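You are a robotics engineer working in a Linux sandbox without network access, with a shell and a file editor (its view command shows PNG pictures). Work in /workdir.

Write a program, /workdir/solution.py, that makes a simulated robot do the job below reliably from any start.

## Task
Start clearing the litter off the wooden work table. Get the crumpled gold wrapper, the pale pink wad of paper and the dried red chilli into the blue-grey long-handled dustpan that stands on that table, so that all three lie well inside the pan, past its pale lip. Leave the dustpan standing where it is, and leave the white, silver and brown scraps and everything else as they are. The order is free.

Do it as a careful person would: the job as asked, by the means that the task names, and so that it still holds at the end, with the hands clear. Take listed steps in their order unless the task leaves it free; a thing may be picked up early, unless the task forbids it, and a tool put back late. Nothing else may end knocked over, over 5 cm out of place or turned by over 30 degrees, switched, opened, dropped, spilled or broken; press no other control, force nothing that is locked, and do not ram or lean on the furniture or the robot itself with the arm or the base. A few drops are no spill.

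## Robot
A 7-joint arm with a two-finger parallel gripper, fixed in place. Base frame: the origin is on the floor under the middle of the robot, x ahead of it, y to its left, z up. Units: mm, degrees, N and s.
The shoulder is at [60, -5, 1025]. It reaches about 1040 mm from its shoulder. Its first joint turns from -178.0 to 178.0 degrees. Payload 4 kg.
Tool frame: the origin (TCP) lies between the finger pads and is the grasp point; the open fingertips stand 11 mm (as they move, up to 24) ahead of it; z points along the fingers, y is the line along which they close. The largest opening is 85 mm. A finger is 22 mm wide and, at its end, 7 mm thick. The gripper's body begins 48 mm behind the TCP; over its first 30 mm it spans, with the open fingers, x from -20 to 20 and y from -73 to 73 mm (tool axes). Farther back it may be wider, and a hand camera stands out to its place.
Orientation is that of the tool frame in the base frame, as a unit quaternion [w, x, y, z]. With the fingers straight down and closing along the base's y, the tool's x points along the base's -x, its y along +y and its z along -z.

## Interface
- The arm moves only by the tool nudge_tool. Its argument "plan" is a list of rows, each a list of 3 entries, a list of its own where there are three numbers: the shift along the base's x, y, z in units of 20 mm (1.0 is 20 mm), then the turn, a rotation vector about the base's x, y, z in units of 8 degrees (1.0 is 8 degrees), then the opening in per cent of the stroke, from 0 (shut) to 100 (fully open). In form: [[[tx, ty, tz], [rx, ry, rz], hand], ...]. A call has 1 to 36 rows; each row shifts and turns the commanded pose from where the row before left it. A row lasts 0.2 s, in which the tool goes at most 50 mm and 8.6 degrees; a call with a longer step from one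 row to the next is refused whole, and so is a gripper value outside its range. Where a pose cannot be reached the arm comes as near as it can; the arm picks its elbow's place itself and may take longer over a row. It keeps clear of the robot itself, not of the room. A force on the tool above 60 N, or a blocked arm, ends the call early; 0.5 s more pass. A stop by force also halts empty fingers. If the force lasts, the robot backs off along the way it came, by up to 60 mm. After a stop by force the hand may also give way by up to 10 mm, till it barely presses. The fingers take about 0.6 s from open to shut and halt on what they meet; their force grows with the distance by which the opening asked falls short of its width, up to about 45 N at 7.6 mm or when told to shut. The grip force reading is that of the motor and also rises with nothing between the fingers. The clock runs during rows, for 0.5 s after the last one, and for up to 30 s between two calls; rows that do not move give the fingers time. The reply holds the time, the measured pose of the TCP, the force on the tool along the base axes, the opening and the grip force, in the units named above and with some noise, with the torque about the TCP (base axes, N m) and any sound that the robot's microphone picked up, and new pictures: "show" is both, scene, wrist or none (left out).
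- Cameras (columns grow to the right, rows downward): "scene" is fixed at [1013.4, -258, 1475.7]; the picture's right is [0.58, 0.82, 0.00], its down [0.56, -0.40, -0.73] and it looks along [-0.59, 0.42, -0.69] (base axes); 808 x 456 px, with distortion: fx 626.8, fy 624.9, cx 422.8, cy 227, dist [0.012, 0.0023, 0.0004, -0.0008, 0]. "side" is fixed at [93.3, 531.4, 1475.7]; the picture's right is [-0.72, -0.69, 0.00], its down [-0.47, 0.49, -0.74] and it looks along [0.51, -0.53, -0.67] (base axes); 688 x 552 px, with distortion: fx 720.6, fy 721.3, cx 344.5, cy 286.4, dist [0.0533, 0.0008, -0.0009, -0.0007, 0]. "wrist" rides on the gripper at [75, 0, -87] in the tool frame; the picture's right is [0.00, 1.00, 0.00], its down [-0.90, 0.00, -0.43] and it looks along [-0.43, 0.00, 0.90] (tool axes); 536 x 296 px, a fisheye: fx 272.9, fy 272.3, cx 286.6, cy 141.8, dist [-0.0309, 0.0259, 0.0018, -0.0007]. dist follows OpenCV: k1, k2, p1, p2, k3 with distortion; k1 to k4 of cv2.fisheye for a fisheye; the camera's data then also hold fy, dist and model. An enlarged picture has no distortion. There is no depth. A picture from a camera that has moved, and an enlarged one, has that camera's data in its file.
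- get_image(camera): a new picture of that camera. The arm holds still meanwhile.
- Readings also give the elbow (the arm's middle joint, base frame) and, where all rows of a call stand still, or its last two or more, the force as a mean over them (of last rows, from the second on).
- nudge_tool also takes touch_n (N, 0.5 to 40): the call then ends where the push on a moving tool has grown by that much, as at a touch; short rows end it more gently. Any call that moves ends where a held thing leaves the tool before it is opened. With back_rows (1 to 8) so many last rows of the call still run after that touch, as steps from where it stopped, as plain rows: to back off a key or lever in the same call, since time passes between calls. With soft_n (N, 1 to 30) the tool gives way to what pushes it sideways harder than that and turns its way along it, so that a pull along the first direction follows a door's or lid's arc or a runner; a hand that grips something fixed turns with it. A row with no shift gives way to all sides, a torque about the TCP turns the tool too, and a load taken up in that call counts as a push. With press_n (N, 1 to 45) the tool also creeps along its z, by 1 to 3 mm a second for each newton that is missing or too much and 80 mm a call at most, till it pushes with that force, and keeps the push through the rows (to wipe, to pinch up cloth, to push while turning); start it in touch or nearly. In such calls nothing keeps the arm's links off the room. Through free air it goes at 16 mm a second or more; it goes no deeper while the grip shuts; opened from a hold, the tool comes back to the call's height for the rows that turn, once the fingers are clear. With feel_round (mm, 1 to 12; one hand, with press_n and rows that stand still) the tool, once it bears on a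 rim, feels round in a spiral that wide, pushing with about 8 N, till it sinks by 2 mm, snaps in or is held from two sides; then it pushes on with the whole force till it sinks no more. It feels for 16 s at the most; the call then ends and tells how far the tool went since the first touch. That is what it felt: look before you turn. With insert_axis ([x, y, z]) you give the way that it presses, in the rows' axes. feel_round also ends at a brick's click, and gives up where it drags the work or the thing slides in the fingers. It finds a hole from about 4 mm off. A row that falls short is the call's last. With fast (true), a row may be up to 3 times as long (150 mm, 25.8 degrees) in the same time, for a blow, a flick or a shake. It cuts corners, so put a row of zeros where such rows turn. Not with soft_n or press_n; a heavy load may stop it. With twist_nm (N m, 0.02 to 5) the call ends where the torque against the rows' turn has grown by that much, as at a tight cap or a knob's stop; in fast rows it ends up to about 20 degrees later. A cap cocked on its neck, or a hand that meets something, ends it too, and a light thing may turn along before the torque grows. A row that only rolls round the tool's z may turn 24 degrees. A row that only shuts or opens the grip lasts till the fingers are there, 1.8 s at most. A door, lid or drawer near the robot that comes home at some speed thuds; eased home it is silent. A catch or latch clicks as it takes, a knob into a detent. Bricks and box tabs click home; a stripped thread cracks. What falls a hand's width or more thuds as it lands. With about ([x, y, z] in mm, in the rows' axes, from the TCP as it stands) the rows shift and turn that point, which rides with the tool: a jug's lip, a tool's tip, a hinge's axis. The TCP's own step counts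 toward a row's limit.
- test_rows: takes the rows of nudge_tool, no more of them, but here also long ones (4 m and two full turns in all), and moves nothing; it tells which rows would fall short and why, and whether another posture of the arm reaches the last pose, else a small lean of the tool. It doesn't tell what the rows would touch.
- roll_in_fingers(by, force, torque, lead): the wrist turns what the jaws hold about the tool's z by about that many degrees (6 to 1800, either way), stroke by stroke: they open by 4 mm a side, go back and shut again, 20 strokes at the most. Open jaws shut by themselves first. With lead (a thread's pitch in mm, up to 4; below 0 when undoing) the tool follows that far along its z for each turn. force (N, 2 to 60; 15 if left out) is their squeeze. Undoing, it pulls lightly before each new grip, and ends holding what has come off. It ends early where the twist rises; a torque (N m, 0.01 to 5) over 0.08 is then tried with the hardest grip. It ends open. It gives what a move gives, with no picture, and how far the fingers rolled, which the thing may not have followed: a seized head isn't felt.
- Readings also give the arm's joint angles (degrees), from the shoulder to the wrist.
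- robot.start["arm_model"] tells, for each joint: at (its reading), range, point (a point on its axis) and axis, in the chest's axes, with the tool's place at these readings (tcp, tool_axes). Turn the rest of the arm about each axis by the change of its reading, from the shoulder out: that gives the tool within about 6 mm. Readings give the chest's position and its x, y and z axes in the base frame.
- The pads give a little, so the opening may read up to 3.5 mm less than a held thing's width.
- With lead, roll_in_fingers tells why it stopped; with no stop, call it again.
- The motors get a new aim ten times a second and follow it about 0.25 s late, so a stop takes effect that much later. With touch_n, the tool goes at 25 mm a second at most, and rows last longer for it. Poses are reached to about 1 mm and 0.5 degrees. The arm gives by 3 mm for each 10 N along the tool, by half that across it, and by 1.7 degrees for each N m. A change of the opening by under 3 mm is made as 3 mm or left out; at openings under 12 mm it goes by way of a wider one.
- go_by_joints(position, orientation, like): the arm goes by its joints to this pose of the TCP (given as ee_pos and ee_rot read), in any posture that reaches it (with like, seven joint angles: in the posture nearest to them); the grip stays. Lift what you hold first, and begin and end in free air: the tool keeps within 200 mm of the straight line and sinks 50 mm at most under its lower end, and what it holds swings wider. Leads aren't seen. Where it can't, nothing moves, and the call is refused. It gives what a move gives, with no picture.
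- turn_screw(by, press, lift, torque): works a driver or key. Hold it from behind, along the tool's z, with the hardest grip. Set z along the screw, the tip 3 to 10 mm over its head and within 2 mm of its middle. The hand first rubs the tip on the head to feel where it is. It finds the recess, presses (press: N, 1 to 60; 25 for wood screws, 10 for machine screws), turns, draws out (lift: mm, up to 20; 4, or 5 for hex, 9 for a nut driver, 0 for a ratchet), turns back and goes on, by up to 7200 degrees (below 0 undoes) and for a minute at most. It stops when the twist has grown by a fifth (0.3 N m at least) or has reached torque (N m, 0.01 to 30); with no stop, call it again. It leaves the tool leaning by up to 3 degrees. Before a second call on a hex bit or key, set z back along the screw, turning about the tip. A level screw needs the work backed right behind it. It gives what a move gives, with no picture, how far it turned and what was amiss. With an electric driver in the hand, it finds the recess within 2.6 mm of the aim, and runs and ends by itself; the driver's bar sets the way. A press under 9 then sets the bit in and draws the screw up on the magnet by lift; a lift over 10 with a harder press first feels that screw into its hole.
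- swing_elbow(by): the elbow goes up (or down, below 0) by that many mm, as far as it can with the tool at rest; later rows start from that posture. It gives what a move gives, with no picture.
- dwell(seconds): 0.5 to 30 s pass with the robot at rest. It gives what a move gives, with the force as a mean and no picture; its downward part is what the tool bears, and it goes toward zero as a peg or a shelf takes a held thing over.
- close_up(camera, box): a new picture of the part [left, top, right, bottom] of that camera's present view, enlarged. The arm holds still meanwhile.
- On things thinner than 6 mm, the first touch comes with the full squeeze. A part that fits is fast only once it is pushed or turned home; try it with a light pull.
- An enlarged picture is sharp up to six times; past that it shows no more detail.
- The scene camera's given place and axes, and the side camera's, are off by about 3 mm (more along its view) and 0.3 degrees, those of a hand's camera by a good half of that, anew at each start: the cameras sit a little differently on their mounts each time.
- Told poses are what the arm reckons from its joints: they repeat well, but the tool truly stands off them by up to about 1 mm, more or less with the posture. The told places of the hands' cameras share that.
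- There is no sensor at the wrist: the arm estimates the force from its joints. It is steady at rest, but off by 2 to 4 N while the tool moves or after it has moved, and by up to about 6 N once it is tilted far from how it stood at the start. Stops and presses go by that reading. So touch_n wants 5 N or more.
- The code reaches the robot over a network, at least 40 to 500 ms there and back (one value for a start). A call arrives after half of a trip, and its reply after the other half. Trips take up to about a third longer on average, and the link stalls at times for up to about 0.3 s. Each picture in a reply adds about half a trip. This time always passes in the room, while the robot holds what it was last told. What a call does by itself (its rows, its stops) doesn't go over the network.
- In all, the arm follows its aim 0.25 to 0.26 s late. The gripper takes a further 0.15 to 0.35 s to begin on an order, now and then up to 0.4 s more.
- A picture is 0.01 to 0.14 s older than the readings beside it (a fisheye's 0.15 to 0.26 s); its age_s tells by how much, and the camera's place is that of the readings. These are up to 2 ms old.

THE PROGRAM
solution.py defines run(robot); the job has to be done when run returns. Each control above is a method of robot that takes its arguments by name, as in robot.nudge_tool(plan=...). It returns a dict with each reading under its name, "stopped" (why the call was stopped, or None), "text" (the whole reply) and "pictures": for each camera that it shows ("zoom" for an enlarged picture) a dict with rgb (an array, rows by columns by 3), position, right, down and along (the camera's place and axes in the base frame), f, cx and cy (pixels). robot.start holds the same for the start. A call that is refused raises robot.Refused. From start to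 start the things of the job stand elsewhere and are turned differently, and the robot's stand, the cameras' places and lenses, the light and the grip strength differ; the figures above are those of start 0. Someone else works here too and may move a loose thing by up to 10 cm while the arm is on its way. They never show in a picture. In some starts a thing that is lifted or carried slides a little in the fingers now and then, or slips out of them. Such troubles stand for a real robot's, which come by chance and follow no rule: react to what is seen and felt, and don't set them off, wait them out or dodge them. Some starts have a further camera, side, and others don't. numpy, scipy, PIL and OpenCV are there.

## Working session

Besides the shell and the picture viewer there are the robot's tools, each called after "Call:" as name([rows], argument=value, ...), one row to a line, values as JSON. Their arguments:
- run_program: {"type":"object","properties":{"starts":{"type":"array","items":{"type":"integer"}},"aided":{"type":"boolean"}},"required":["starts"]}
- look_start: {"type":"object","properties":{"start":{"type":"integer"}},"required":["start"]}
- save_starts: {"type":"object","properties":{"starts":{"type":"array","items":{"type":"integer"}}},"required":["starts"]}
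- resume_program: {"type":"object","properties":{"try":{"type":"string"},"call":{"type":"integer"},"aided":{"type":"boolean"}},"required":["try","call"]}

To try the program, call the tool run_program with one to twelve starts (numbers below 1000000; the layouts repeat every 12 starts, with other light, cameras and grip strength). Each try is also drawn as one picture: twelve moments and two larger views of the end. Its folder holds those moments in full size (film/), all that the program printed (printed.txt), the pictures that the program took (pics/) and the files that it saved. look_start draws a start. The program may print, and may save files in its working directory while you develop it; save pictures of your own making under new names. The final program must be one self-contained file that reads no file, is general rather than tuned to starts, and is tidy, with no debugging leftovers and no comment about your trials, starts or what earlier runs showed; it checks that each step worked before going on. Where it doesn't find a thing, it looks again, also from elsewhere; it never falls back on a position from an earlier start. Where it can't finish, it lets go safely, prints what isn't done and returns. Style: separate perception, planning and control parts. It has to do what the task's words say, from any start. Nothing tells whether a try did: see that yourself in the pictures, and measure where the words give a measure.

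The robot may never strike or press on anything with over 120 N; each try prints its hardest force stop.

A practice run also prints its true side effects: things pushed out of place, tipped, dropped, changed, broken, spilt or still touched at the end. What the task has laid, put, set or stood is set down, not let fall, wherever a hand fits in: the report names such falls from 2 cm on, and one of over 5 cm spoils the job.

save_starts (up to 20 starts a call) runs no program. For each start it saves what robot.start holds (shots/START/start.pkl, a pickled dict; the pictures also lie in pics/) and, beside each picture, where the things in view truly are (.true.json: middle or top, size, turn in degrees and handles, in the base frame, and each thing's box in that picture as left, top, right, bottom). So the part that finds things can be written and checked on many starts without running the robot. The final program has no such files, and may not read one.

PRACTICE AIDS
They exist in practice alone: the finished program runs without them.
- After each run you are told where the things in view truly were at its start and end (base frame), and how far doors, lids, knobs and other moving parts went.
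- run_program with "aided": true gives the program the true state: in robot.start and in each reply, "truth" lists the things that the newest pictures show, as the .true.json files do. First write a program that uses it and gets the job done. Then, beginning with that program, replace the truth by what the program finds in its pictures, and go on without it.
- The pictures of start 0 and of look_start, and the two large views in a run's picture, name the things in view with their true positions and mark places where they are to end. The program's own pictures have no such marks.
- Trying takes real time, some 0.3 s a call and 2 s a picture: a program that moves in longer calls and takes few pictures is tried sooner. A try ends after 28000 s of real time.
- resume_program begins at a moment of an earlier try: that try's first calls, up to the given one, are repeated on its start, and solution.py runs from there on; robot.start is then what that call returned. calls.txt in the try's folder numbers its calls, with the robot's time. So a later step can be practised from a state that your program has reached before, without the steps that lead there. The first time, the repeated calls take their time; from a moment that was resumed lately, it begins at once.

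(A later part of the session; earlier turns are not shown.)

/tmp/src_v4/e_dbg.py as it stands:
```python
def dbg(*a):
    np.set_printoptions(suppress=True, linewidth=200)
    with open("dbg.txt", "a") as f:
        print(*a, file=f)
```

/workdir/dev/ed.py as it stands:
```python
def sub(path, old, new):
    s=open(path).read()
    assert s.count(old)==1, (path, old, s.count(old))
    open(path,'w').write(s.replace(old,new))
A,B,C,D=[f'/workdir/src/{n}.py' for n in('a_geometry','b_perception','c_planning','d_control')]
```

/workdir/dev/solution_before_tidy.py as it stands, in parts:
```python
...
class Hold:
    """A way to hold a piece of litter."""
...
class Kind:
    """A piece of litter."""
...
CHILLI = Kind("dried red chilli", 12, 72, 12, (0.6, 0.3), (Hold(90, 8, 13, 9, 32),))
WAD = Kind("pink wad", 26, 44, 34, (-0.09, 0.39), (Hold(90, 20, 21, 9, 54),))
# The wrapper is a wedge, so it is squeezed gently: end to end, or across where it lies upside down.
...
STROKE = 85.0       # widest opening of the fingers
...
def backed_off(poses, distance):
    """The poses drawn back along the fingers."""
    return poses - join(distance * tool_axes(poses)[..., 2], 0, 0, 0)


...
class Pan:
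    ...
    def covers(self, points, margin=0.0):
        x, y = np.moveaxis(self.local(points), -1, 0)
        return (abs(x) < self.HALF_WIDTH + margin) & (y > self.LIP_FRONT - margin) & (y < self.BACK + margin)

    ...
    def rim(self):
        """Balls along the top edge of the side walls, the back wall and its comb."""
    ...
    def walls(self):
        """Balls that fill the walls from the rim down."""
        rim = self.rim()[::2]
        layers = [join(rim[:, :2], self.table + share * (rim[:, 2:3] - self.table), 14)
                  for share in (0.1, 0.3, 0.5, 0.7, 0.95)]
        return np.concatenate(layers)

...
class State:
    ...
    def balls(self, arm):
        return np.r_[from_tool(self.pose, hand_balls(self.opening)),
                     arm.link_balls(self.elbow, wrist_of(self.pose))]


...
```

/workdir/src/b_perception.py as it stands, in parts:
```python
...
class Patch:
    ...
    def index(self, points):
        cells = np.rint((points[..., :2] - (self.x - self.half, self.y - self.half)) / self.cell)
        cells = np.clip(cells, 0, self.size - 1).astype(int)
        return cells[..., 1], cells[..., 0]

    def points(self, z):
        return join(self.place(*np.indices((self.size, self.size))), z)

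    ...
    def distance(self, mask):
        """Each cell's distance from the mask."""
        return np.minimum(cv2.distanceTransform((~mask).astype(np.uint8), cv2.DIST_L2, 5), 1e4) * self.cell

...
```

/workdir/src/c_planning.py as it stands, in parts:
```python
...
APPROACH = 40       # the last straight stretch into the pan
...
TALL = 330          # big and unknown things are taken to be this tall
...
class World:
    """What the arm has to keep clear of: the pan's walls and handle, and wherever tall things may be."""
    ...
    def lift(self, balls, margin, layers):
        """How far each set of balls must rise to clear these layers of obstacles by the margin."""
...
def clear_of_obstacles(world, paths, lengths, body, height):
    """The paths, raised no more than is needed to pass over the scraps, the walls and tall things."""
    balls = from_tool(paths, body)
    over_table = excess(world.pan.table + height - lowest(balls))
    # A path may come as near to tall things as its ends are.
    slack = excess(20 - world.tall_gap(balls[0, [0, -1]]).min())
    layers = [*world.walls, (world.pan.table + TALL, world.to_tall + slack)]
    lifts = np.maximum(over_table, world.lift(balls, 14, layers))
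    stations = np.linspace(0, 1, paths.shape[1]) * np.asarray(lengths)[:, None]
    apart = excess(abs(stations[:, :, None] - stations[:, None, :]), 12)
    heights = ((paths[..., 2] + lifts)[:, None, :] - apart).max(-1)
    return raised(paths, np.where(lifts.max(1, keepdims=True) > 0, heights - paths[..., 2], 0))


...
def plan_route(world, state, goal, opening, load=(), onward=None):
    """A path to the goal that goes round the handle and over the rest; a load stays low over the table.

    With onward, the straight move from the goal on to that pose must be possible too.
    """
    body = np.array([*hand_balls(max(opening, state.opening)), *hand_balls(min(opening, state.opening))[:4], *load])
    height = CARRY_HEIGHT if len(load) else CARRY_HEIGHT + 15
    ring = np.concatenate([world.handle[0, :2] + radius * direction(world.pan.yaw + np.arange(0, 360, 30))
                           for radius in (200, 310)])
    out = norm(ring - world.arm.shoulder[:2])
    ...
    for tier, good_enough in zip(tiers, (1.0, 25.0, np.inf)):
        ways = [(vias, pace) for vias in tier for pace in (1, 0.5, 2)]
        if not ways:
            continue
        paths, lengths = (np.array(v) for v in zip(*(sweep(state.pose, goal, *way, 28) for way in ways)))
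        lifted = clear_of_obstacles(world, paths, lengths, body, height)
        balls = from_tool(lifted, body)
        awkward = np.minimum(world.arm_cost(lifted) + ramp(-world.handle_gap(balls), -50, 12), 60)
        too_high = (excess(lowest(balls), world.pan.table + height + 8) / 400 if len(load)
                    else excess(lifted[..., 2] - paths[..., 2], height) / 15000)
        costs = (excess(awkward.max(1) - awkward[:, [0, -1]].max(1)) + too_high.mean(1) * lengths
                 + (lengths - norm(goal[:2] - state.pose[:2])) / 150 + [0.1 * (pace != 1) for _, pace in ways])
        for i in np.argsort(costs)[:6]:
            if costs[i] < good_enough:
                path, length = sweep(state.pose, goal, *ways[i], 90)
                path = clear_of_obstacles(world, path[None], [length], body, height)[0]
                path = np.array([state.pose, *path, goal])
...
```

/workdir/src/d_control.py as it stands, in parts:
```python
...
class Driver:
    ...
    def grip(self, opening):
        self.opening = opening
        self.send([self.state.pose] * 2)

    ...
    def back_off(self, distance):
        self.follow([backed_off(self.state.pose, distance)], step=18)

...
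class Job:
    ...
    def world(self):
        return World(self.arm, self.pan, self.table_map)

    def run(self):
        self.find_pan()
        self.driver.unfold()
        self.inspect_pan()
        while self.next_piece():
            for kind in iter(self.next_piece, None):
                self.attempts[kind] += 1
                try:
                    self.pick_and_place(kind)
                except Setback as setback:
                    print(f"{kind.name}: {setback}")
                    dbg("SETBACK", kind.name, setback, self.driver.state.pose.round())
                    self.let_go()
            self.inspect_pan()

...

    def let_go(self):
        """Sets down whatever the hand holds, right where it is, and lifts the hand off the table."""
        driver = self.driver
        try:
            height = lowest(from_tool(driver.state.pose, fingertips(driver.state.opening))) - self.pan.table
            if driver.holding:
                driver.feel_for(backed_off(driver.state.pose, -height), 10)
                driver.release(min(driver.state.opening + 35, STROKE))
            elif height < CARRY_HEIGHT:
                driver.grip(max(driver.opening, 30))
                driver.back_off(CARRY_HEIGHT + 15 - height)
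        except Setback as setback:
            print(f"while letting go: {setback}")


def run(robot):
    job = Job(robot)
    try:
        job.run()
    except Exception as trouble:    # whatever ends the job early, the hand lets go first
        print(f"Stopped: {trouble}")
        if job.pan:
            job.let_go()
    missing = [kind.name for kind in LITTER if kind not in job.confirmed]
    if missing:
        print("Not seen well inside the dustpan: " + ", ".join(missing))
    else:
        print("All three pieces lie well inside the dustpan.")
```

Call:
run_program(starts=[205,200,208,23], aided=true)

```text
start 205: the program ran to its end; ended at 1162 s after 671 calls; force stops 0; side effects: none; picture: runs/031_start205/film.png
truly, at the start (base frame, mm): paper wad middle [622.0, 112.0, 793.0], turned 113.0 degrees; blue dustpan top [636.0, 396.0, 783.0], turned -45.0 degrees; toffee wrapper middle [361.0, 181.0, 791.0], turned -87.0 degrees; dried chilli middle [426.0, 314.0, 786.0], turned 48.0 degrees; blue dustpan middle [669.0, 429.0, 1223.0], turned -45.0 degrees; paper scrap middle [788.0, 123.0, 781.0], its own corners [[814.0, 115.0, 780.0], [802.0, 136.0, 783.0], [768.0, 151.0, 786.0], [776.0, 97.0, 780.0]], 100% lying open
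truly, at the end (base frame, mm): paper wad middle [509.0, 192.0, 793.0], turned 0.0 degrees; blue dustpan top [636.0, 396.0, 783.0], turned -45.0 degrees; toffee wrapper middle [361.0, 181.0, 791.0], turned -87.0 degrees; dried chilli middle [426.0, 314.0, 786.0], turned 48.0 degrees; paper scrap middle [788.0, 123.0, 781.0], its own corners [[814.0, 115.0, 780.0], [802.0, 136.0, 783.0], [768.0, 151.0, 786.0], [776.0, 97.0, 780.0]], 100% lying open; seed husk middle [799.0, 262.0, 783.0], turned 73.0 degrees; blue dustpan middle [669.0, 429.0, 1223.0], turned -45.0 degrees; foil shred middle [495.0, 523.0, 783.0], turned -68.0 degrees; paper wad middle [368.0, 566.0, 796.0], turned 10.0 degrees; bristles middle [729.0, 578.0, 810.0], turned to -0.9 degrees (shut -50.0, open 50.0); paper wad middle [933.0, 339.0, 797.0], turned 135.0 degrees; bristles middle [729.0, 578.0, 790.0], turned to 0.0 degrees (shut -50.0, open 50.0)
truly, parts that move: grey bin lid button slides from 0 (shut) to 4 (open) mm: -0 at the start, -0 to -0 on the way, -0 at the end; grey bin lid turns from 0 (shut) to 92 (open) degrees: 0.8 at the start, 0.8 to 0.8 on the way, 0.8 at the end; bristles turns from -50 (shut) to 50 (open) degrees: -0.9 at the start, -0.9 to -0.9 on the way, -0.9 at the end; bristles turns from -50 (shut) to 50 (open) degrees: 0 at the start, 0 to 0 on the way, 0 at the end; bristles turns from -50 (shut) to 50 (open) degrees: -0.9 at the start, -0.9 to -0.9 on the way, -0.9 at the end; bristles turns from -50 (shut) to 50 (open) degrees: -0.9 at the start, -0.9 to -0.9 on the way, -0.9 at the end; bristles turns from -50 (shut) to 50 (open) degrees: 0 at the start, 0 to 0 on the way, 0 at the end; bristles turns from -50 (shut) to 50 (open) degrees: -0.9 at the start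, -0.9 to -0.9 on the way, -0.9 at the end

start 200: the program ran to its end; ended at 1110 s after 665 calls; force stops 0; side effects: none; picture: runs/031_start200/film.png
truly, at the start (base frame, mm): paper wad middle [613.0, -71.0, 793.0], turned 179.0 degrees; blue dustpan top [601.0, 361.0, 783.0], turned -45.0 degrees; toffee wrapper middle [216.0, 402.0, 791.0], turned -140.0 degrees; dried chilli middle [461.0, 192.0, 786.0], turned -81.0 degrees; paper scrap middle [753.0, 88.0, 781.0], its own corners [[778.0, 79.0, 780.0], [766.0, 101.0, 783.0], [733.0, 116.0, 786.0], [741.0, 61.0, 780.0]], 100% lying open; blue dustpan middle [634.0, 394.0, 1223.0], turned -45.0 degrees; seed husk middle [764.0, 226.0, 783.0], turned 73.0 degrees
truly, at the end (base frame, mm): paper wad middle [485.0, 155.0, 793.0], turned -172.0 degrees; blue dustpan top [601.0, 361.0, 783.0], turned -45.0 degrees; toffee wrapper middle [216.0, 402.0, 791.0], turned -140.0 degrees; dried chilli middle [436.0, 202.0, 786.0], turned -100.0 degrees; paper scrap middle [753.0, 88.0, 781.0], its own corners [[778.0, 79.0, 780.0], [766.0, 101.0, 783.0], [733.0, 116.0, 786.0], [741.0, 61.0, 780.0]], 100% lying open; seed husk middle [764.0, 226.0, 783.0], turned 73.0 degrees; blue dustpan middle [634.0, 394.0, 1223.0], turned -45.0 degrees; foil shred middle [460.0, 488.0, 783.0], turned -68.0 degrees; paper wad middle [332.0, 530.0, 796.0], turned 10.0 degrees; bristles middle [693.0, 543.0, 810.0], turned to -0.9 degrees (shut -50.0, open 50.0); bristles middle [693.0, 543.0, 790.0], turned to 0.0 degrees (shut -50.0, open 50.0); paper wad middle [898.0, 304.0, 797.0], turned 135.0 degrees
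truly, parts that move: grey bin lid button slides from 0 (shut) to 4 (open) mm: -0 at the start, -0 to -0 on the way, -0 at the end; bristles turns from -50 (shut) to 50 (open) degrees: -0.9 at the start, -0.9 to -0.9 on the way, -0.9 at the end; bristles turns from -50 (shut) to 50 (open) degrees: 0 at the start, 0 to 0 on the way, 0 at the end; bristles turns from -50 (shut) to 50 (open) degrees: -0.9 at the start, -0.9 to -0.9 on the way, -0.9 at the end

start 208: the program ran to its end; ended at 1230 s after 679 calls; force stops 0; side effects: none; picture: runs/031_start208/film.png
truly, at the start (base frame, mm): paper wad middle [694.0, -44.0, 793.0], turned 141.0 degrees; blue dustpan top [636.0, 325.0, 783.0], turned -45.0 degrees; toffee wrapper middle [232.0, 423.0, 791.0], turned 174.0 degrees; dried chilli middle [330.0, 200.0, 786.0], turned -175.0 degrees; blue dustpan middle [669.0, 358.0, 1223.0], turned -45.0 degrees; left work table drawer middle [505.0, 211.0, 662.0], slid to 0.0 (shut 0.0, open 330.0); paper scrap middle [788.0, 53.0, 781.0], its own corners [[814.0, 44.0, 780.0], [802.0, 66.0, 783.0], [768.0, 80.0, 786.0], [776.0, 26.0, 780.0]], 100% lying open
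truly, at the end (base frame, mm): paper wad middle [510.0, 114.0, 792.0], turned -171.0 degrees; blue dustpan top [636.0, 325.0, 783.0], turned -45.0 degrees; toffee wrapper middle [232.0, 423.0, 791.0], turned 174.0 degrees; dried chilli middle [330.0, 200.0, 786.0], turned -175.0 degrees; left work table drawer middle [505.0, 211.0, 662.0], slid to 0.0 (shut 0.0, open 330.0); paper scrap middle [788.0, 53.0, 781.0], its own corners [[814.0, 44.0, 780.0], [802.0, 66.0, 783.0], [768.0, 80.0, 786.0], [776.0, 26.0, 780.0]], 100% lying open; seed husk middle [799.0, 191.0, 783.0], turned 73.0 degrees; blue dustpan middle [669.0, 358.0, 1223.0], turned -45.0 degrees; foil shred middle [495.0, 453.0, 783.0], turned -68.0 degrees; paper wad middle [368.0, 495.0, 796.0], turned 10.0 degrees; bristles middle [729.0, 507.0, 810.0], turned to -0.9 degrees (shut -50.0, open 50.0); paper wad middle [933.0, 269.0, 797.0], turned 135.0 degrees; bristles middle [729.0, 508.0, 790.0], turned to 0.0 degrees (shut -50.0, open 50.0)
truly, parts that move: left work table drawer slides from 0 (shut) to 330 (open) mm: 0 at the start, 0 to 0 on the way, 0 at the end; grey bin lid button slides from 0 (shut) to 4 (open) mm: -0 at the start, -0 to -0 on the way, -0 at the end; right work table drawer slides from 0 (shut) to 330 (open) mm: 0 at the start, 0 to 0 on the way, 0 at the end; bristles turns from -50 (shut) to 50 (open) degrees: -0.9 at the start, -0.9 to -0.9 on the way, -0.9 at the end; bristles turns from -50 (shut) to 50 (open) degrees: 0 at the start, 0 to 0 on the way, 0 at the end; bristles turns from -50 (shut) to 50 (open) degrees: -0.9 at the start, -0.9 to -0.9 on the way, -0.9 at the end

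start 23: the program ran to its end; ended at 1115 s after 683 calls; force stops 0; side effects: none; picture: runs/031_start23/film.png
truly, at the start (base frame, mm): paper wad middle [819.0, 109.0, 793.0], turned 126.0 degrees; blue dustpan top [636.0, 325.0, 783.0], turned -45.0 degrees; toffee wrapper middle [319.0, 291.0, 791.0], turned 19.0 degrees; dried chilli middle [316.0, 159.0, 786.0], turned 93.0 degrees; paper wad middle [368.0, 495.0, 796.0], turned 10.0 degrees; grey bin lid button middle [538.0, 616.0, 1079.0], slid to -0.0 (shut 0.0, open 4.0); foil shred middle [495.0, 453.0, 783.0], turned -68.0 degrees; blue dustpan middle [669.0, 358.0, 1223.0], turned -45.0 degrees
truly, at the end (base frame, mm): paper wad middle [511.0, 118.0, 795.0], turned -133.0 degrees; blue dustpan top [636.0, 325.0, 783.0], turned -45.0 degrees; toffee wrapper middle [319.0, 291.0, 791.0], turned 19.0 degrees; dried chilli middle [316.0, 159.0, 786.0], turned 93.0 degrees; paper scrap middle [788.0, 53.0, 781.0], its own corners [[814.0, 44.0, 780.0], [802.0, 66.0, 783.0], [768.0, 80.0, 786.0], [776.0, 26.0, 780.0]], 100% lying open; seed husk middle [799.0, 191.0, 783.0], turned 73.0 degrees; blue dustpan middle [669.0, 358.0, 1223.0], turned -45.0 degrees; paper wad middle [368.0, 495.0, 796.0], turned 10.0 degrees; seed husk middle [891.0, -71.0, 783.0], turned -21.0 degrees; bristles middle [729.0, 507.0, 810.0], turned to -0.9 degrees (shut -50.0, open 50.0); paper wad middle [933.0, 269.0, 797.0], turned 135.0 degrees; bristles middle [729.0, 508.0, 790.0], turned to 0.0 degrees (shut -50.0, open 50.0)
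truly, parts that move: grey bin lid button slides from 0 (shut) to 4 (open) mm: -0 at the start, -0 to -0 on the way, -0 at the end; grey bin lid turns from 0 (shut) to 92 (open) degrees: 0.8 at the start, 0.8 to 0.8 on the way, 0.8 at the end; bristles turns from -50 (shut) to 50 (open) degrees: -0.9 at the start, -0.9 to -0.9 on the way, -0.9 at the end; bristles turns from -50 (shut) to 50 (open) degrees: 0 at the start, 0 to 0 on the way, 0 at the end; bristles turns from -50 (shut) to 50 (open) degrees: -0.9 at the start, -0.9 to -0.9 on the way, -0.9 at the end; bristles turns from -50 (shut) to 50 (open) degrees: 0 at the start, 0 to 0 on the way, 0 at the end; bristles turns from -50 (shut) to 50 (open) degrees: -0.9 at the start, -0.9 to -0.9 on the way, -0.9 at the end
```

```bash
cd /workdir && cat > dev/expsum.py <<'E'
import sys,re,glob
rows=[]
for f in sorted(glob.glob(f'/workdir/runs/{sys.argv[1]}_*/dbg.txt')):
  for l in open(f):
    m=re.search(r'a(\d+) q(\S+) pre\((\S+),(\S+),(\S+) y(\S+) t(\S+) w(\S+)\)(.*)',l)
    if not m: continue
    y=float(m[6])%180
    rest=re.sub(r'\s+',' ',m[9]); rest=re.sub(r' lift\([^)]*\)','',rest); rest=re.sub(r' tip\S+ c\d+','',rest)
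    rest=re.sub(r'\((\S+?),\S+?,(\S+) y\S+ t(\S+) w(\d+)\.\d\)',r'(\1,\2 t\3 w\4)',rest).replace('shut','s').replace('back','b')
    rows.append((int(y),m[1],m[3],'t'+m[7],rest,f.split('start')[1][:3]))
for r in sorted(rows): print(*r)
E
python3 dev/expsum.py 031 | cut -c1-100
```

```text
49 60 -1 t26  f10 s(-6,13 t2 w30) b(-6,12 t2 w30) OK 205
49 65 -0 t96  f13 s(-1,1 t86 w17) b(-2,2 t86 w17) OK 23/
52 60 3 t0  f9 s(4,8 t42 w26) b(4,7 t42 w26) OK 200
52 65 3 t0  f12 s(2,11 t5 w29) b(2,11 t6 w29) OK 208
53 60 2 t96  f12 s(-1,5 t87 w17) b(-2,5 t87 w17) OK 23/
53 65 2 t0  f14 s(-3,8 t42 w25) b(-4,8 t42 w25) OK 208
54 60 -5 t4  f10 s(5,12 t3 w23) b(4,11 t3 w23) OK 205
55 60 -3 t0  f14 s(1,4 t33 w22) b(1,3 t33 w22) OK 205
56 60 2 t0  f15 s(-7,12 t1 w22) b(-6,11 t2 w22) OK 208
60 65 -3 t0  f9 s(7,12 t0 w23) b(7,12 t0 w23) OK 205
60 65 -4 t0  f13 s(12,12 t1 w21) b(12,12 t1 w21) OK 205
60 65 2 t2  f13 s(1,12 t0 w25) b(1,12 t0 w24) OK 200
60 65 3 t0  f15 s(-3,13 t0 w23) b(-3,12 t0 w23) OK 200
60 70 3 t0  f9 s(-4,12 t2 w25) b(-4,11 t2 w25) OK 208
62 65 -3 t0  f8 s(3,12 t0 w25) b(3,12 t1 w23) OK 23/
62 70 3 t0  f14 s(1,15 t2 w22) b(1,15 t11 w22) OK 23/
63 70 -3 t0  f8 s(1,12 t1 w26) b(1,11 t2 w23) OK 205
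63 70 -4 t0  LOST ...s empty flew-1 205
64 60 -1 t50  LOST ...s empty flew44 208
64 65 4 t0  f12 s(-9,11 t16 w23) b(-8,11 t16 w23) OK 208
64 70 -3 t0  f15 s(2,12 t2 w23) b(2,11 t2 w23) OK 205
66 70 -1 t0  f13 s(14,12 t0 w21) b(14,12 t0 w21) OK 205
67 70 6 t0  f13 s(-0,11 t3 w24) b(-1,12 t3 w24) OK 200
67 80 0 t96  f14 s(3,8 t88 w17) b(3,7 t88 w17) OK 23/
67 80 1 t0  f11 s(-2,11 t2 w25) b(-2,12 t2 w25) OK 200
67 80 4 t0  f9 s(-1,12 t1 w25) b(-1,11 t2 w23) OK 208
69 80 -3 t0  f15 s(2,11 t4 w23) b(2,11 t5 w23) OK 205
74 80 -3 t26  f11 s(-4,7 t31 w24) b(-4,7 t30 w24) OK 205
74 80 1 t0  f10 s(-3,11 t3 w24) b(-2,12 t4 w24) OK 208
74 80 4 t0  f10 s(2,12 t2 w25) b(3,11 t3 w25) OK 208
76 80 -2 t0  f16 s(-3,14 t1 w24) b(-1,13 t6 w24) OK 205
77 80 6 t0  f14 s(5,8 t20 w22) b(5,7 t20 w22) OK 200
79 80 -2 t114  f10 s(-3,12 t105 w19) b(-2,12 t102 w18) OK 208
79 80 -2 t96  f12 s(1,5 t89 w17) b(1,4 t89 w17) OK 23/
79 90 2 t0  f10 s(-0,11 t13 w24) b(0,11 t14 w24) OK 200
79 90 2 t1  f17 s(3,13 t0 w31) b(3,13 t1 w25) OK 200
82 90 4 t0  f11 s(5,11 t6 w25) b(2,9 t14 w25) OK 200
83 80 2 t26  f14 s(-7,12 t7 w23) b(-8,11 t11 w22) OK 205
84 90 -2 t0  f10 s(-3,11 t2 w26) b(-4,11 t14 w23) OK 23/
84 90 3 t0  f14 s(3,13 t1 w25) b(3,12 t5 w24) OK 200
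86 100 2 t0  f11 s(4,11 t0 w25) b(4,11 t0 w25) OK 200
86 80 -1 t114  f9 s(1,6 t90 w18) b(-0,7 t90 w18) OK 208
87 90 -2 t0  f14 s(-2,10 t15 w22) b(-3,9 t15 w22) OK 205
88 80 2 t96  f13 s(0,8 t88 w17) b(-0,8 t89 w17) OK 23/
88 90 -4 t0  f13 s(-3,12 t0 w25) b(-3,12 t1 w25) OK 23/
90 100 -3 t0  f12 s(-4,12 t2 w25) b(-4,12 t3 w25) OK 205
94 110 2 t0  f11 s(2,12 t1 w25) b(2,12 t1 w25) OK 208
94 70 1 t106  f12 s(8,13 t106 w18) b(7,13 t105 w18) OK 208
95 110 1 t96  f12 s(1,8 t88 w17) b(1,8 t88 w17) OK 23/
97 100 -2 t0  f16 s(-5,12 t2 w24) b(-4,13 t1 w24) OK 205
98 100 -3 t0  f13 s(-4,12 t0 w28) b(-4,13 t0 w26) OK 205
98 100 -3 t0  f13 s(-4,12 t2 w24) b(-4,12 t2 w24) OK 205
99 100 -3 t0  f13 s(-4,12 t1 w25) b(-4,13 t0 w25) OK 205
100 100 5 t0  f8 s(7,11 t0 w26) b(3,11 t1 w26) OK 200
100 90 -1 t114  f10 s(-3,12 t105 w18) b(-3,12 t104 w18) OK 208
100 90 3 t0  f10 s(6,14 t0 w26) b(1,13 t4 w25) OK 200
101 110 3 t0  f15 s(4,13 t0 w24) b(1,12 t2 w24) OK 200
103 80 2 t114  f17 s(13,12 t104 w17) b(12,12 t104 w17) OK 208
104 100 3 t0  f10 s(2,13 t0 w25) b(3,13 t1 w25) OK 23/
105 120 1 t0  f12 s(2,13 t0 w28) LOST in row 6: the held th flew11 200
107 110 3 t0  f15 s(4,17 t0 w24) b(4,17 t0 w24) OK 200
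107 120 -2 t0  f14 s(-4,12 t0 w23) b(-4,12 t0 w23) OK 205
108 110 -5 t0  f11 s(-4,12 t0 w25) b(-4,13 t0 w25) OK 23/
108 110 -5 t0  f9 s(-6,14 t0 w26) b(-6,14 t1 w26) OK 205
110 120 3 t0  f13 s(2,12 t0 w25) b(2,13 t0 w25) OK 200
111 110 3 t0  f14 s(5,12 t1 w24) b(5,12 t1 w24) OK 200
112 100 5 t0  f25 s(2,12 t0 w31) b(1,12 t1 w24) OK 200
112 120 -4 t0  f11 s(-4,12 t3 w25) b(-4,12 t3 w25) OK 23/
112 120 2 t0  f14 s(-4,12 t0 w23) b(-4,12 t0 w23) OK 208
113 130 2 t96  f14 s(-1,5 t88 w17) b(-1,6 t87 w17) OK 23/
116 120 -2 t0  f12 s(-1,12 t0 w24) b(-1,12 t0 w24) OK 205
116 120 3 t0  f9 s(-1,12 t0 w25) b(-1,12 t1 w25) OK 200
118 130 1 t96  f13 s(-5,7 t89 w17) b(-5,8 t89 w17) OK 23/
119 120 -3 t0  f11 s(-2,14 t0 w24) b(-2,14 t0 w24) OK 23/
120 130 2 t0  f15 s(-2,13 t1 w24) b(-1,13 t4 w24) OK 23/
122 120 -0 t96  f11 s(-7,8 t89 w17) b(-7,8 t89 w17) OK 23/
122 130 3 t0  f8 s(2,12 t0 w32) b(1,12 t0 w25) OK 200
123 130 -3 t0  LOST ...s empty flew43 23/
127 120 -1 t0  f17 s(-3,12 t0 w23) b(-2,12 t1 w23) OK 200
127 130 -4 t0  f16 s(3,11 t2 w23) b(2,11 t2 w23) OK 205
128 140 2 t0  f14 s(-23,10 t50 w19) b(-24,11 t49 w19) OK 208
130 100 1 t114  f13 s(0,13 t110 w24) b(1,13 t110 w24) OK 208
132 140 -4 t0  f21 s(-6,12 t1 w22) b(-6,12 t1 w22) OK 205
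133 130 -4 t114  f15 s(-3,13 t111 w24) b(-4,12 t111 w24) OK 208
140 140 -0 t0  f9 s(-1,14 t0 w34) b(-1,14 t1 w34) OK 23/
140 140 2 t0  LOST ...s empty flew40 23/
140 140 2 t96  f8 s(-3,7 t88 w19) b(-3,7 t88 w17) OK 23/
141 130 3 t26  f10 s(2,20 t36 w25) LOST in row 6: the held th flew18 200
141 140 -4 t114  f13 s(-6,13 t112 w24) b(-6,13 t112 w24) OK 208
143 130 1 t26  LOST ...s empty flew52 23/
144 130 -2 t114  f10 s(-7,10 t117 w25) b(-7,10 t117 w25) OK 208
144 140 0 t0  f12 s(0,13 t0 w33) b(1,13 t0 w33) OK 200
145 140 -0 t0  f8 s(-1,13 t0 w36) b(-1,13 t0 w33) OK 23/
147 140 1 t0  f14 s(0,13 t0 w33) b(0,13 t0 w33) OK 208
159 130 -0 t114  f15 s(3,13 t111 w26) b(3,12 t111 w26) OK 208
167 140 -2 t114  f10 s(-3,11 t107 w28) b(-2,12 t107 w28) OK 208
```

```bash
cd /workdir && python3 - <<'E'
import glob,re,numpy as np
w=lambda a:(a+90)%180-90
for runs,name,short in((('030','031'),'pink wad','nk wad'),(('029',),'gold wrapper','rapper')):
  E=[]
  for f in sum((glob.glob(f'runs/{r}_*/dbg.txt') for r in runs),[]):
    ax=[];head=None;hv=None
    for l in open(f):
        m=re.match(r'look '+name+r' \[.*\] (\S+) ',l)
        if m: ax.append(float(m[1])); hv=None
        m=re.match(r'\s+send .*\[(.*?)\] ',l)
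        if m and hv is None and ax: hv=float(m[1].split()[3])
        m=re.search(r'EXP '+short+r' a\d+ q\S+ pre\(\S+ y(\S+) t(\S+) ',l)
        if m and len(ax)>1 and float(m[2])<8:
            true=hv-90-float(m[1])
            E.append((w(ax[-1]-true),w(ax[-2]-true),w(ax[-1]+w(ax[-2]-ax[-1])/2-true)))
        if l.startswith('EXP'): ax=[]
  E=np.array(E); print(name,len(E),'mean',E.mean(0).round(1),'sd',E.std(0).round(1),'min',E.min(0),'max',E.max(0))
E
sed -n '/^HOVER/,/^def turn_cost/p' src/c_planning.py | head -50; grep -n "APPROACH\|CARRY_HEIGHT" src/*.py
```

```text
pink wad 144 mean [-5.2 -4.3 -4.8] sd [5.4 6.3 5.3] min [-19.  -14.  -14.5] max [12.  16.  11.5]
gold wrapper 35 mean [13.  12.5 12.7] sd [4.4 3.8 3.8] min [5.  6.  5.5] max [22. 19. 20.]
HOVER = 75          # the hand looks at a piece from this far back along the fingers
APPROACH = 40       # the last straight stretch into the pan
CARRY_HEIGHT = 42   # just clears the scraps on the table
TALL = 330          # big and unknown things are taken to be this tall
LEANS = np.array([lean for lean in grid(np.arange(-30, 31, 5), np.arange(-30, 31, 5)) if norm(lean) < 33])
GRASP_LEANS = grid(np.arange(-30, 31, 5), [-20, -14, -9, -5, -2, 0, 2, 5, 9, 14, 20])   # along the tool's x and y


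def ramp(value, free, scale, limit=np.inf):
    """A cost that is 0 up to free, 1 at free + scale, and infinite past the limit."""
    return np.where(value > limit, np.inf, (excess(value, free) / scale) ** 2)


class World:
    """What the arm has to keep clear of: the pan's walls and handle, and wherever tall things may be."""

    def __init__(self, arm, pan, table_map):
        self.arm, self.pan, self.area = arm, pan, table_map.area
        self.handle = pan.handle()
        self.within_table = self.area.depth(table_map.top(pan))
        self.to_tall = -self.area.depth(table_map.tall_things(pan, arm.shoulder))
        rim = pan.rim()
        self.walls = []
        for top in pan.table + np.arange(25, 130, 12):
            mask = np.zeros(self.within_table.shape, np.uint8)
            for ball in rim[rim[:, 2] + rim[:, 3] > top - 12]:
                row, column = self.area.index(ball)
                cv2.circle(mask, (int(column), int(row)), int(round(ball[3] / self.area.cell)), 1, -1)
            self.walls.append((top, self.area.distance(mask > 0)))

    def lift(self, balls, margin, layers):
        """How far each set of balls must rise to clear these layers of obstacles by the margin."""
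        index, reach = self.area.index(balls), balls[..., 3] + margin
        needed = np.zeros(balls.shape[:-2])
        for top, distance in layers:
            overlap = reach ** 2 - excess(distance[index]) ** 2
            rise = np.where(overlap > 0, top + np.sqrt(excess(overlap)) - balls[..., 2], 0)
            needed = np.maximum(needed, rise.max(-1))
        return needed

    def tall_gap(self, balls):
        above = balls[..., 2] - balls[..., 3] > self.pan.table + TALL
        return np.where(above, np.inf, self.to_tall[self.area.index(balls)] - balls[..., 3]).min(-1)

    def handle_gap(self, balls):
        x, y, radius = (np.interp(balls[..., 2], self.handle[:, 2], self.handle[:, i]) for i in (0, 1, 3))
        return (np.hypot(balls[..., 0] - x, balls[..., 1] - y) - radius - balls[..., 3]).min(-1)

    def arm_cost(self, poses, headroom=0):
        """How awkward the poses are for the arm's links, which may have to rise by the headroom."""
src/c_planning.py:6:APPROACH = 40       # the last straight stretch into the pan
src/c_planning.py:7:CARRY_HEIGHT = 42   # just clears the scraps on the table
src/c_planning.py:180:    costs += np.maximum(world.hand_cost(poses, body), world.hand_cost(backed_off(poses, APPROACH), body))
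src/c_planning.py:291:    height = CARRY_HEIGHT if len(load) else CARRY_HEIGHT + 15
src/d_control.py:99:        self.back_off(APPROACH)
src/d_control.py:381:        driver.follow([raised(driver.state.pose, CARRY_HEIGHT)], step=12)
src/d_control.py:399:            drop = drops[self.travel(world, drops, width, load, back=APPROACH)]
src/d_control.py:410:            driver.back_off(norm(backed_off(drop, APPROACH)[:3] - driver.state.pose[:3]))
src/d_control.py:421:            elif height < CARRY_HEIGHT:
src/d_control.py:423:                driver.back_off(CARRY_HEIGHT + 15 - height)
```

```bash
cd /workdir && python3 - <<'E'
import sys; sys.path.insert(0,'dev')
from ed import *
sub(A,'''WAD = Kind("pink wad", 26, 44, 34, (-0.09, 0.39), (Hold(90, 20, 21, 9, 54),))''',
 '''# The wad's parallel faces lie a little askew of its length; squeezed from elsewhere, it may shoot out.
WAD = Kind("pink wad", 26, 44, 34, (-0.09, 0.39), (Hold(107, 7, 21, 9, 54),))''')
sub(C,'''APPROACH = 40       # the last straight stretch into the pan
CARRY_HEIGHT = 42   # just clears the scraps on the table
''','''RETREAT = 40        # the hand draws back this far along the fingers from what it has set down
CARRY_HEIGHT = 42   # just clears the scraps on the table
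SKIM_HEIGHT = 13    # a load goes this low over the pan's bare floor
CLEARANCE = 14      # a route keeps this far from what it passes over
''')
sub(C,'''    """What the arm has to keep clear of: the pan's walls and handle, and wherever tall things may be."""

    def __init__(self, arm, pan, table_map):
''','''    """What the arm has to keep clear of: the pan's walls and handle, litter, and wherever tall things may be.

    A layer of obstacles is the height of their top and a map of the distance to them.
    """

    def __init__(self, arm, pan, table_map, in_pan):
''')
sub(C,'''        self.walls = []
        for top in pan.table + np.arange(25, 130, 12):
            mask = np.zeros(self.within_table.shape, np.uint8)
            for ball in rim[rim[:, 2] + rim[:, 3] > top - 12]:
                row, column = self.area.index(ball)
                cv2.circle(mask, (int(column), int(row)), int(round(ball[3] / self.area.cell)), 1, -1)
            self.walls.append((top, self.area.distance(mask > 0)))
''','''        self.walls = [(top, self.distance_to(rim[rim[:, 2] + rim[:, 3] > top - 12]))
                      for top in pan.table + np.arange(25, 130, 12)]
        self.litter = [((balls[:, 2] + balls[:, 3]).max(), self.distance_to(balls)) for balls in in_pan]
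        self.litter.append((pan.table + CARRY_HEIGHT - CLEARANCE,
                            self.area.distance(~pan.covers(self.area.points(0), 10))))

    def distance_to(self, balls):
        """A map of the level distance to these balls."""
        mask = np.zeros(self.within_table.shape, np.uint8)
        for ball in balls:
            row, column = self.area.index(ball)
            cv2.circle(mask, (int(column), int(row)), int(round(ball[3] / self.area.cell)), 1, -1)
        return self.area.distance(mask > 0)
''')
sub(C,'backed_off(poses, APPROACH)','backed_off(poses, RETREAT)')
sub(C,'''    """The paths, raised no more than is needed to pass over the scraps, the walls and tall things."""''',
 '''    """The paths, raised no more than is needed to keep this height and pass over litter, walls and tall things."""''')
sub(C,'''    layers = [*world.walls, (world.pan.table + TALL, world.to_tall + slack)]
    lifts = np.maximum(over_table, world.lift(balls, 14, layers))
''','''    layers = [*world.litter, *world.walls, (world.pan.table + TALL, world.to_tall + slack)]
    lifts = np.maximum(over_table, world.lift(balls, CLEARANCE, layers))
''')
sub(C,'height = CARRY_HEIGHT if len(load) else CARRY_HEIGHT + 15','height = SKIM_HEIGHT if len(load) else CARRY_HEIGHT + 15')
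sub(C,'world.pan.table + height + 8) / 400','world.pan.table + CARRY_HEIGHT + 8) / 400')
sub(C,'a load stays low over the table.','a load stays low all the way.')
sub(D,'self.back_off(APPROACH)','self.back_off(RETREAT)')
sub(D,'load, back=APPROACH)','load, back=SKIM_HEIGHT)')
sub(D,'backed_off(drop, APPROACH)','backed_off(drop, RETREAT)')
sub(D,'World(self.arm, self.pan, self.table_map)','World(self.arm, self.pan, self.table_map, self.in_pan.values())')
sub(D,'''                    self.let_go()
''','''                    self.let_go(self.holds[kind][0].free_width)
''')
sub(D,'''    def let_go(self):
        """Sets down whatever the hand holds, right where it is, and lifts the hand off the table."""''',
'''    def let_go(self, free_width):
        """Sets down whatever the hand holds, right where it is, and lifts the opened hand off the table."""''')
sub(D,'driver.grip(max(driver.opening, 30))','driver.grip(max(driver.opening, free_width))')
sub(D,'job.let_go()','job.let_go(STROKE / 2)')
E
sed -n '/    def place(self/,/couldn.t be set down/p' src/d_control.py; sed -n '/    def feel_for/,/return self.send/p' src/d_control.py; grep -n "World(" dev/*.py | cut -c1-120; sed -n 1,60p dev/t_plan.py
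```

```text
    def place(self, load, hold):
        """Carries the load into the pan, lowers it till it touches and lets go. Gives where it lies."""
        driver = self.driver
        self.look("wrist")  # DBG
        self.track_pan()
        in_the_way = []
        for too_high in (8, 14, 20):    # a touch this far above the floor means that something is in the way
            if not driver.shut(hold):
                raise Setback("it slipped out of the fingers")
            world, width = self.world, driver.state.opening
            opening = float(np.clip(width + 15, hold.free_width, STROKE))
            lying = np.concatenate([np.zeros((0, 4)), *self.in_pan.values(), *in_the_way])
            drops = plan_drops(world, driver.state, load, opening, lying, len(LITTER) - len(self.in_pan) - 1)
            drop = drops[self.travel(world, drops, width, load, back=SKIM_HEIGHT)]
            self.look("wrist")  # DBG
            if self.track_pan() or not driver.shut(hold):
                continue
            driver.feel_for(drop, 10)
            dbg("drop", self.pan.local(drop).round(), (driver.state.pose - drop).round(1), driver.state.opening, driver.state.joints)
            if driver.holding and driver.state.pose[2] < drop[2] + too_high:
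                balls = from_tool(driver.state.pose, load)
                driver.release(opening)
                return balls
            in_the_way.append(from_tool(drop, load))
            driver.back_off(norm(backed_off(drop, RETREAT)[:3] - driver.state.pose[:3]))
        raise Setback("it couldn't be set down in the pan")
    def feel_for(self, pose, beyond):
        """Goes on along the fingers to the pose and beyond, slowly at the end. Tells whether it touched."""
        distance = norm(pose[:3] - self.state.pose[:3])
        backs = np.r_[np.arange(distance - 5, 9, -5), np.arange(min(8, distance), -beyond, -1.6)]
        return self.send([backed_off(pose, back) for back in backs], touch_n=TOUCH) is not None
dev/solution_before_tidy.py:1185:        return World(self.arm, self.pan, self.table_map)
dev/solution_final_027.py:1188:        return World(self.arm, self.pan, self.table_map)
dev/t26.py:10:world=S.World(rp._arm,pan,tm)
dev/t_plan.py:14:    w=S.World(arm,pan,m); out=[f'== {s}']
dev/t_rand.py:14:    w=S.World(arm,pan,m); out=[]
import sys,time,os; sys.path.insert(0,'/workdir/dev')
from common import *
from crops import toworld
import solution as S
from multiprocessing import Pool
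np.set_printoptions(precision=0,suppress=True,linewidth=200)
N={S.CHILLI:'dried chilli',S.WRAPPER:'toffee wrapper',S.WAD:'paper wad'}
def one(s):
    d,T=load(s); arm=S.Arm(d); st=S.State.read(d,arm); pan=S.Pan(*T['pan']['top'][:2],780,T['pan']['yaw'])
    cams=['scene','wrist'] if len(sys.argv)>2 else ['scene','side','wrist']
    V={c:S.View(d['pictures'][c],st.balls(arm)) for c in cams}
    m=S.TableMap()
    for v in V.values(): m.add(v,pan)
    w=S.World(arm,pan,m); out=[f'== {s}']
    binc=toworld(s,T,(-254,199))
    wr,axes=d['pictures']['wrist'],S.tool_axes(st.pose)
    mount=dict(wr,position=(wr['position']-st.pose[:3])@axes,**{n:wr[n]@axes for n in('right','down','along')})
    if st.joints[1]<0:
        f=float(arm.facing(st.pose)); p=np.r_[st.pose[:3],f,0,0]
        j,e=arm.track(np.array([f,20,0,90,0,70,0.]),np.array([p]*5)); st=S.State(p,j[-1],e[-1],85,0)
    info={}
    def go(st,goals,opening,load=(),back=0):
        for i,g in enumerate(goals):
            path=S.plan_route(w,st,S.backed_off(g,back),opening,load,g)
            if path is not None:
                full=S.densified(np.r_[path,[g]]); j,e=arm.track(st.joints,full)
                b=S.from_tool(full,S.hand_balls(opening)).reshape(-1,4); b=b[b[:,2]-b[:,3]<1085]
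                gap=(S.norm(b[:,:2]-binc)-b[:,3]-135).min() if len(b) else 999
                info['t']=f'#{i} maxz{path[:,2].max()-780:.0f} len{S.norm(np.diff(path[:,:3],axis=0)).sum():.0f} bin{gap:.0f}'
                return i,S.State(g,j[-1],e[-1],opening,0)
        info['t']='NOROUTE(%d)'%len(goals); return None,st
    def up(st,p):
        j,e=arm.track(st.joints,S.densified(np.array([st.pose,p]))); return S.State(p,j[-1],e[-1],st.opening,0)
    floor=np.r_[S.grid(np.arange(-90,91,30),np.arange(-75,76,30),[10]),S.grid([-150,0,150],[-145,-110],[0])]
    def look(st):
        t=time.time(); L=S.plan_looks(w,st,mount,pan.to_base(floor),(170,240,370)); i,st=go(st,L,85)
        out.append(f'  look {st.pose} {info["t"]} {time.time()-t:.1f}s'); return st
    st=look(st); lying=np.zeros((0,4))
    for n,k in enumerate(S.LITTER):
        F=[f for v in V.values() for f in S.find_litter(v,k,pan,S.workspace(2.5)) if S.norm(f.centre[:2]-T[N[k]]['centre'][:2])<40]
        sg=max(F,key=lambda f:f.quality); t=time.time()
        G=S.plan_grasps(w,st,sg,None,k.holds[::-1] if os.environ.get('REV') else k.holds); i,st=go(st,[g.pose for g in G],G[0].opening if G else 85,back=S.HOVER)
        o=f'  {k.name[:5]} {info["t"]} {time.time()-t:.1f}s'
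        if i is None: out.append(o); continue
        g=G[i]; o+=f' c{g.cost:.0f} lean{S.direction([g.pose[3],g.pose[3]+90])@g.pose[4:]} ask{S.wrap(2*(g.pose[3]+90-sg.axis-g.hold.angle))/2:.0f} h{g.hold.angle} op{g.opening:.0f} |'
        ld=S.to_tool(g.pose,sg.balls); wd=g.hold.width; st=up(S.replace(st,opening=wd),S.raised(g.pose,S.CARRY_HEIGHT)); t=time.time()
        D=S.plan_drops(w,st,ld,g.hold.free_width,lying,2-n); i,st=go(st,D,wd,ld,S.APPROACH)
        o+=f' {info["t"]} {time.time()-t:.1f}s'
        if i is not None:
            b=S.from_tool(st.pose,ld); gap=S.ball_gaps(b,lying).min() if len(lying) else 99
            o+=f' at{pan.local(st.pose)} lean{S.norm(st.pose[4:]):.0f} in{pan.depth_inside(b):.0f} gap{gap:.0f} j7 {st.joints[6]:.0f}'
            lying=np.r_[lying,b]; st=up(st,S.backed_off(st.pose,S.APPROACH))
        out.append(o)
    st=look(st)
    return '\n'.join(out)
if __name__=='__main__':
    for r in Pool(2).imap(one,eval(sys.argv[1])): print(r,flush=True)
```

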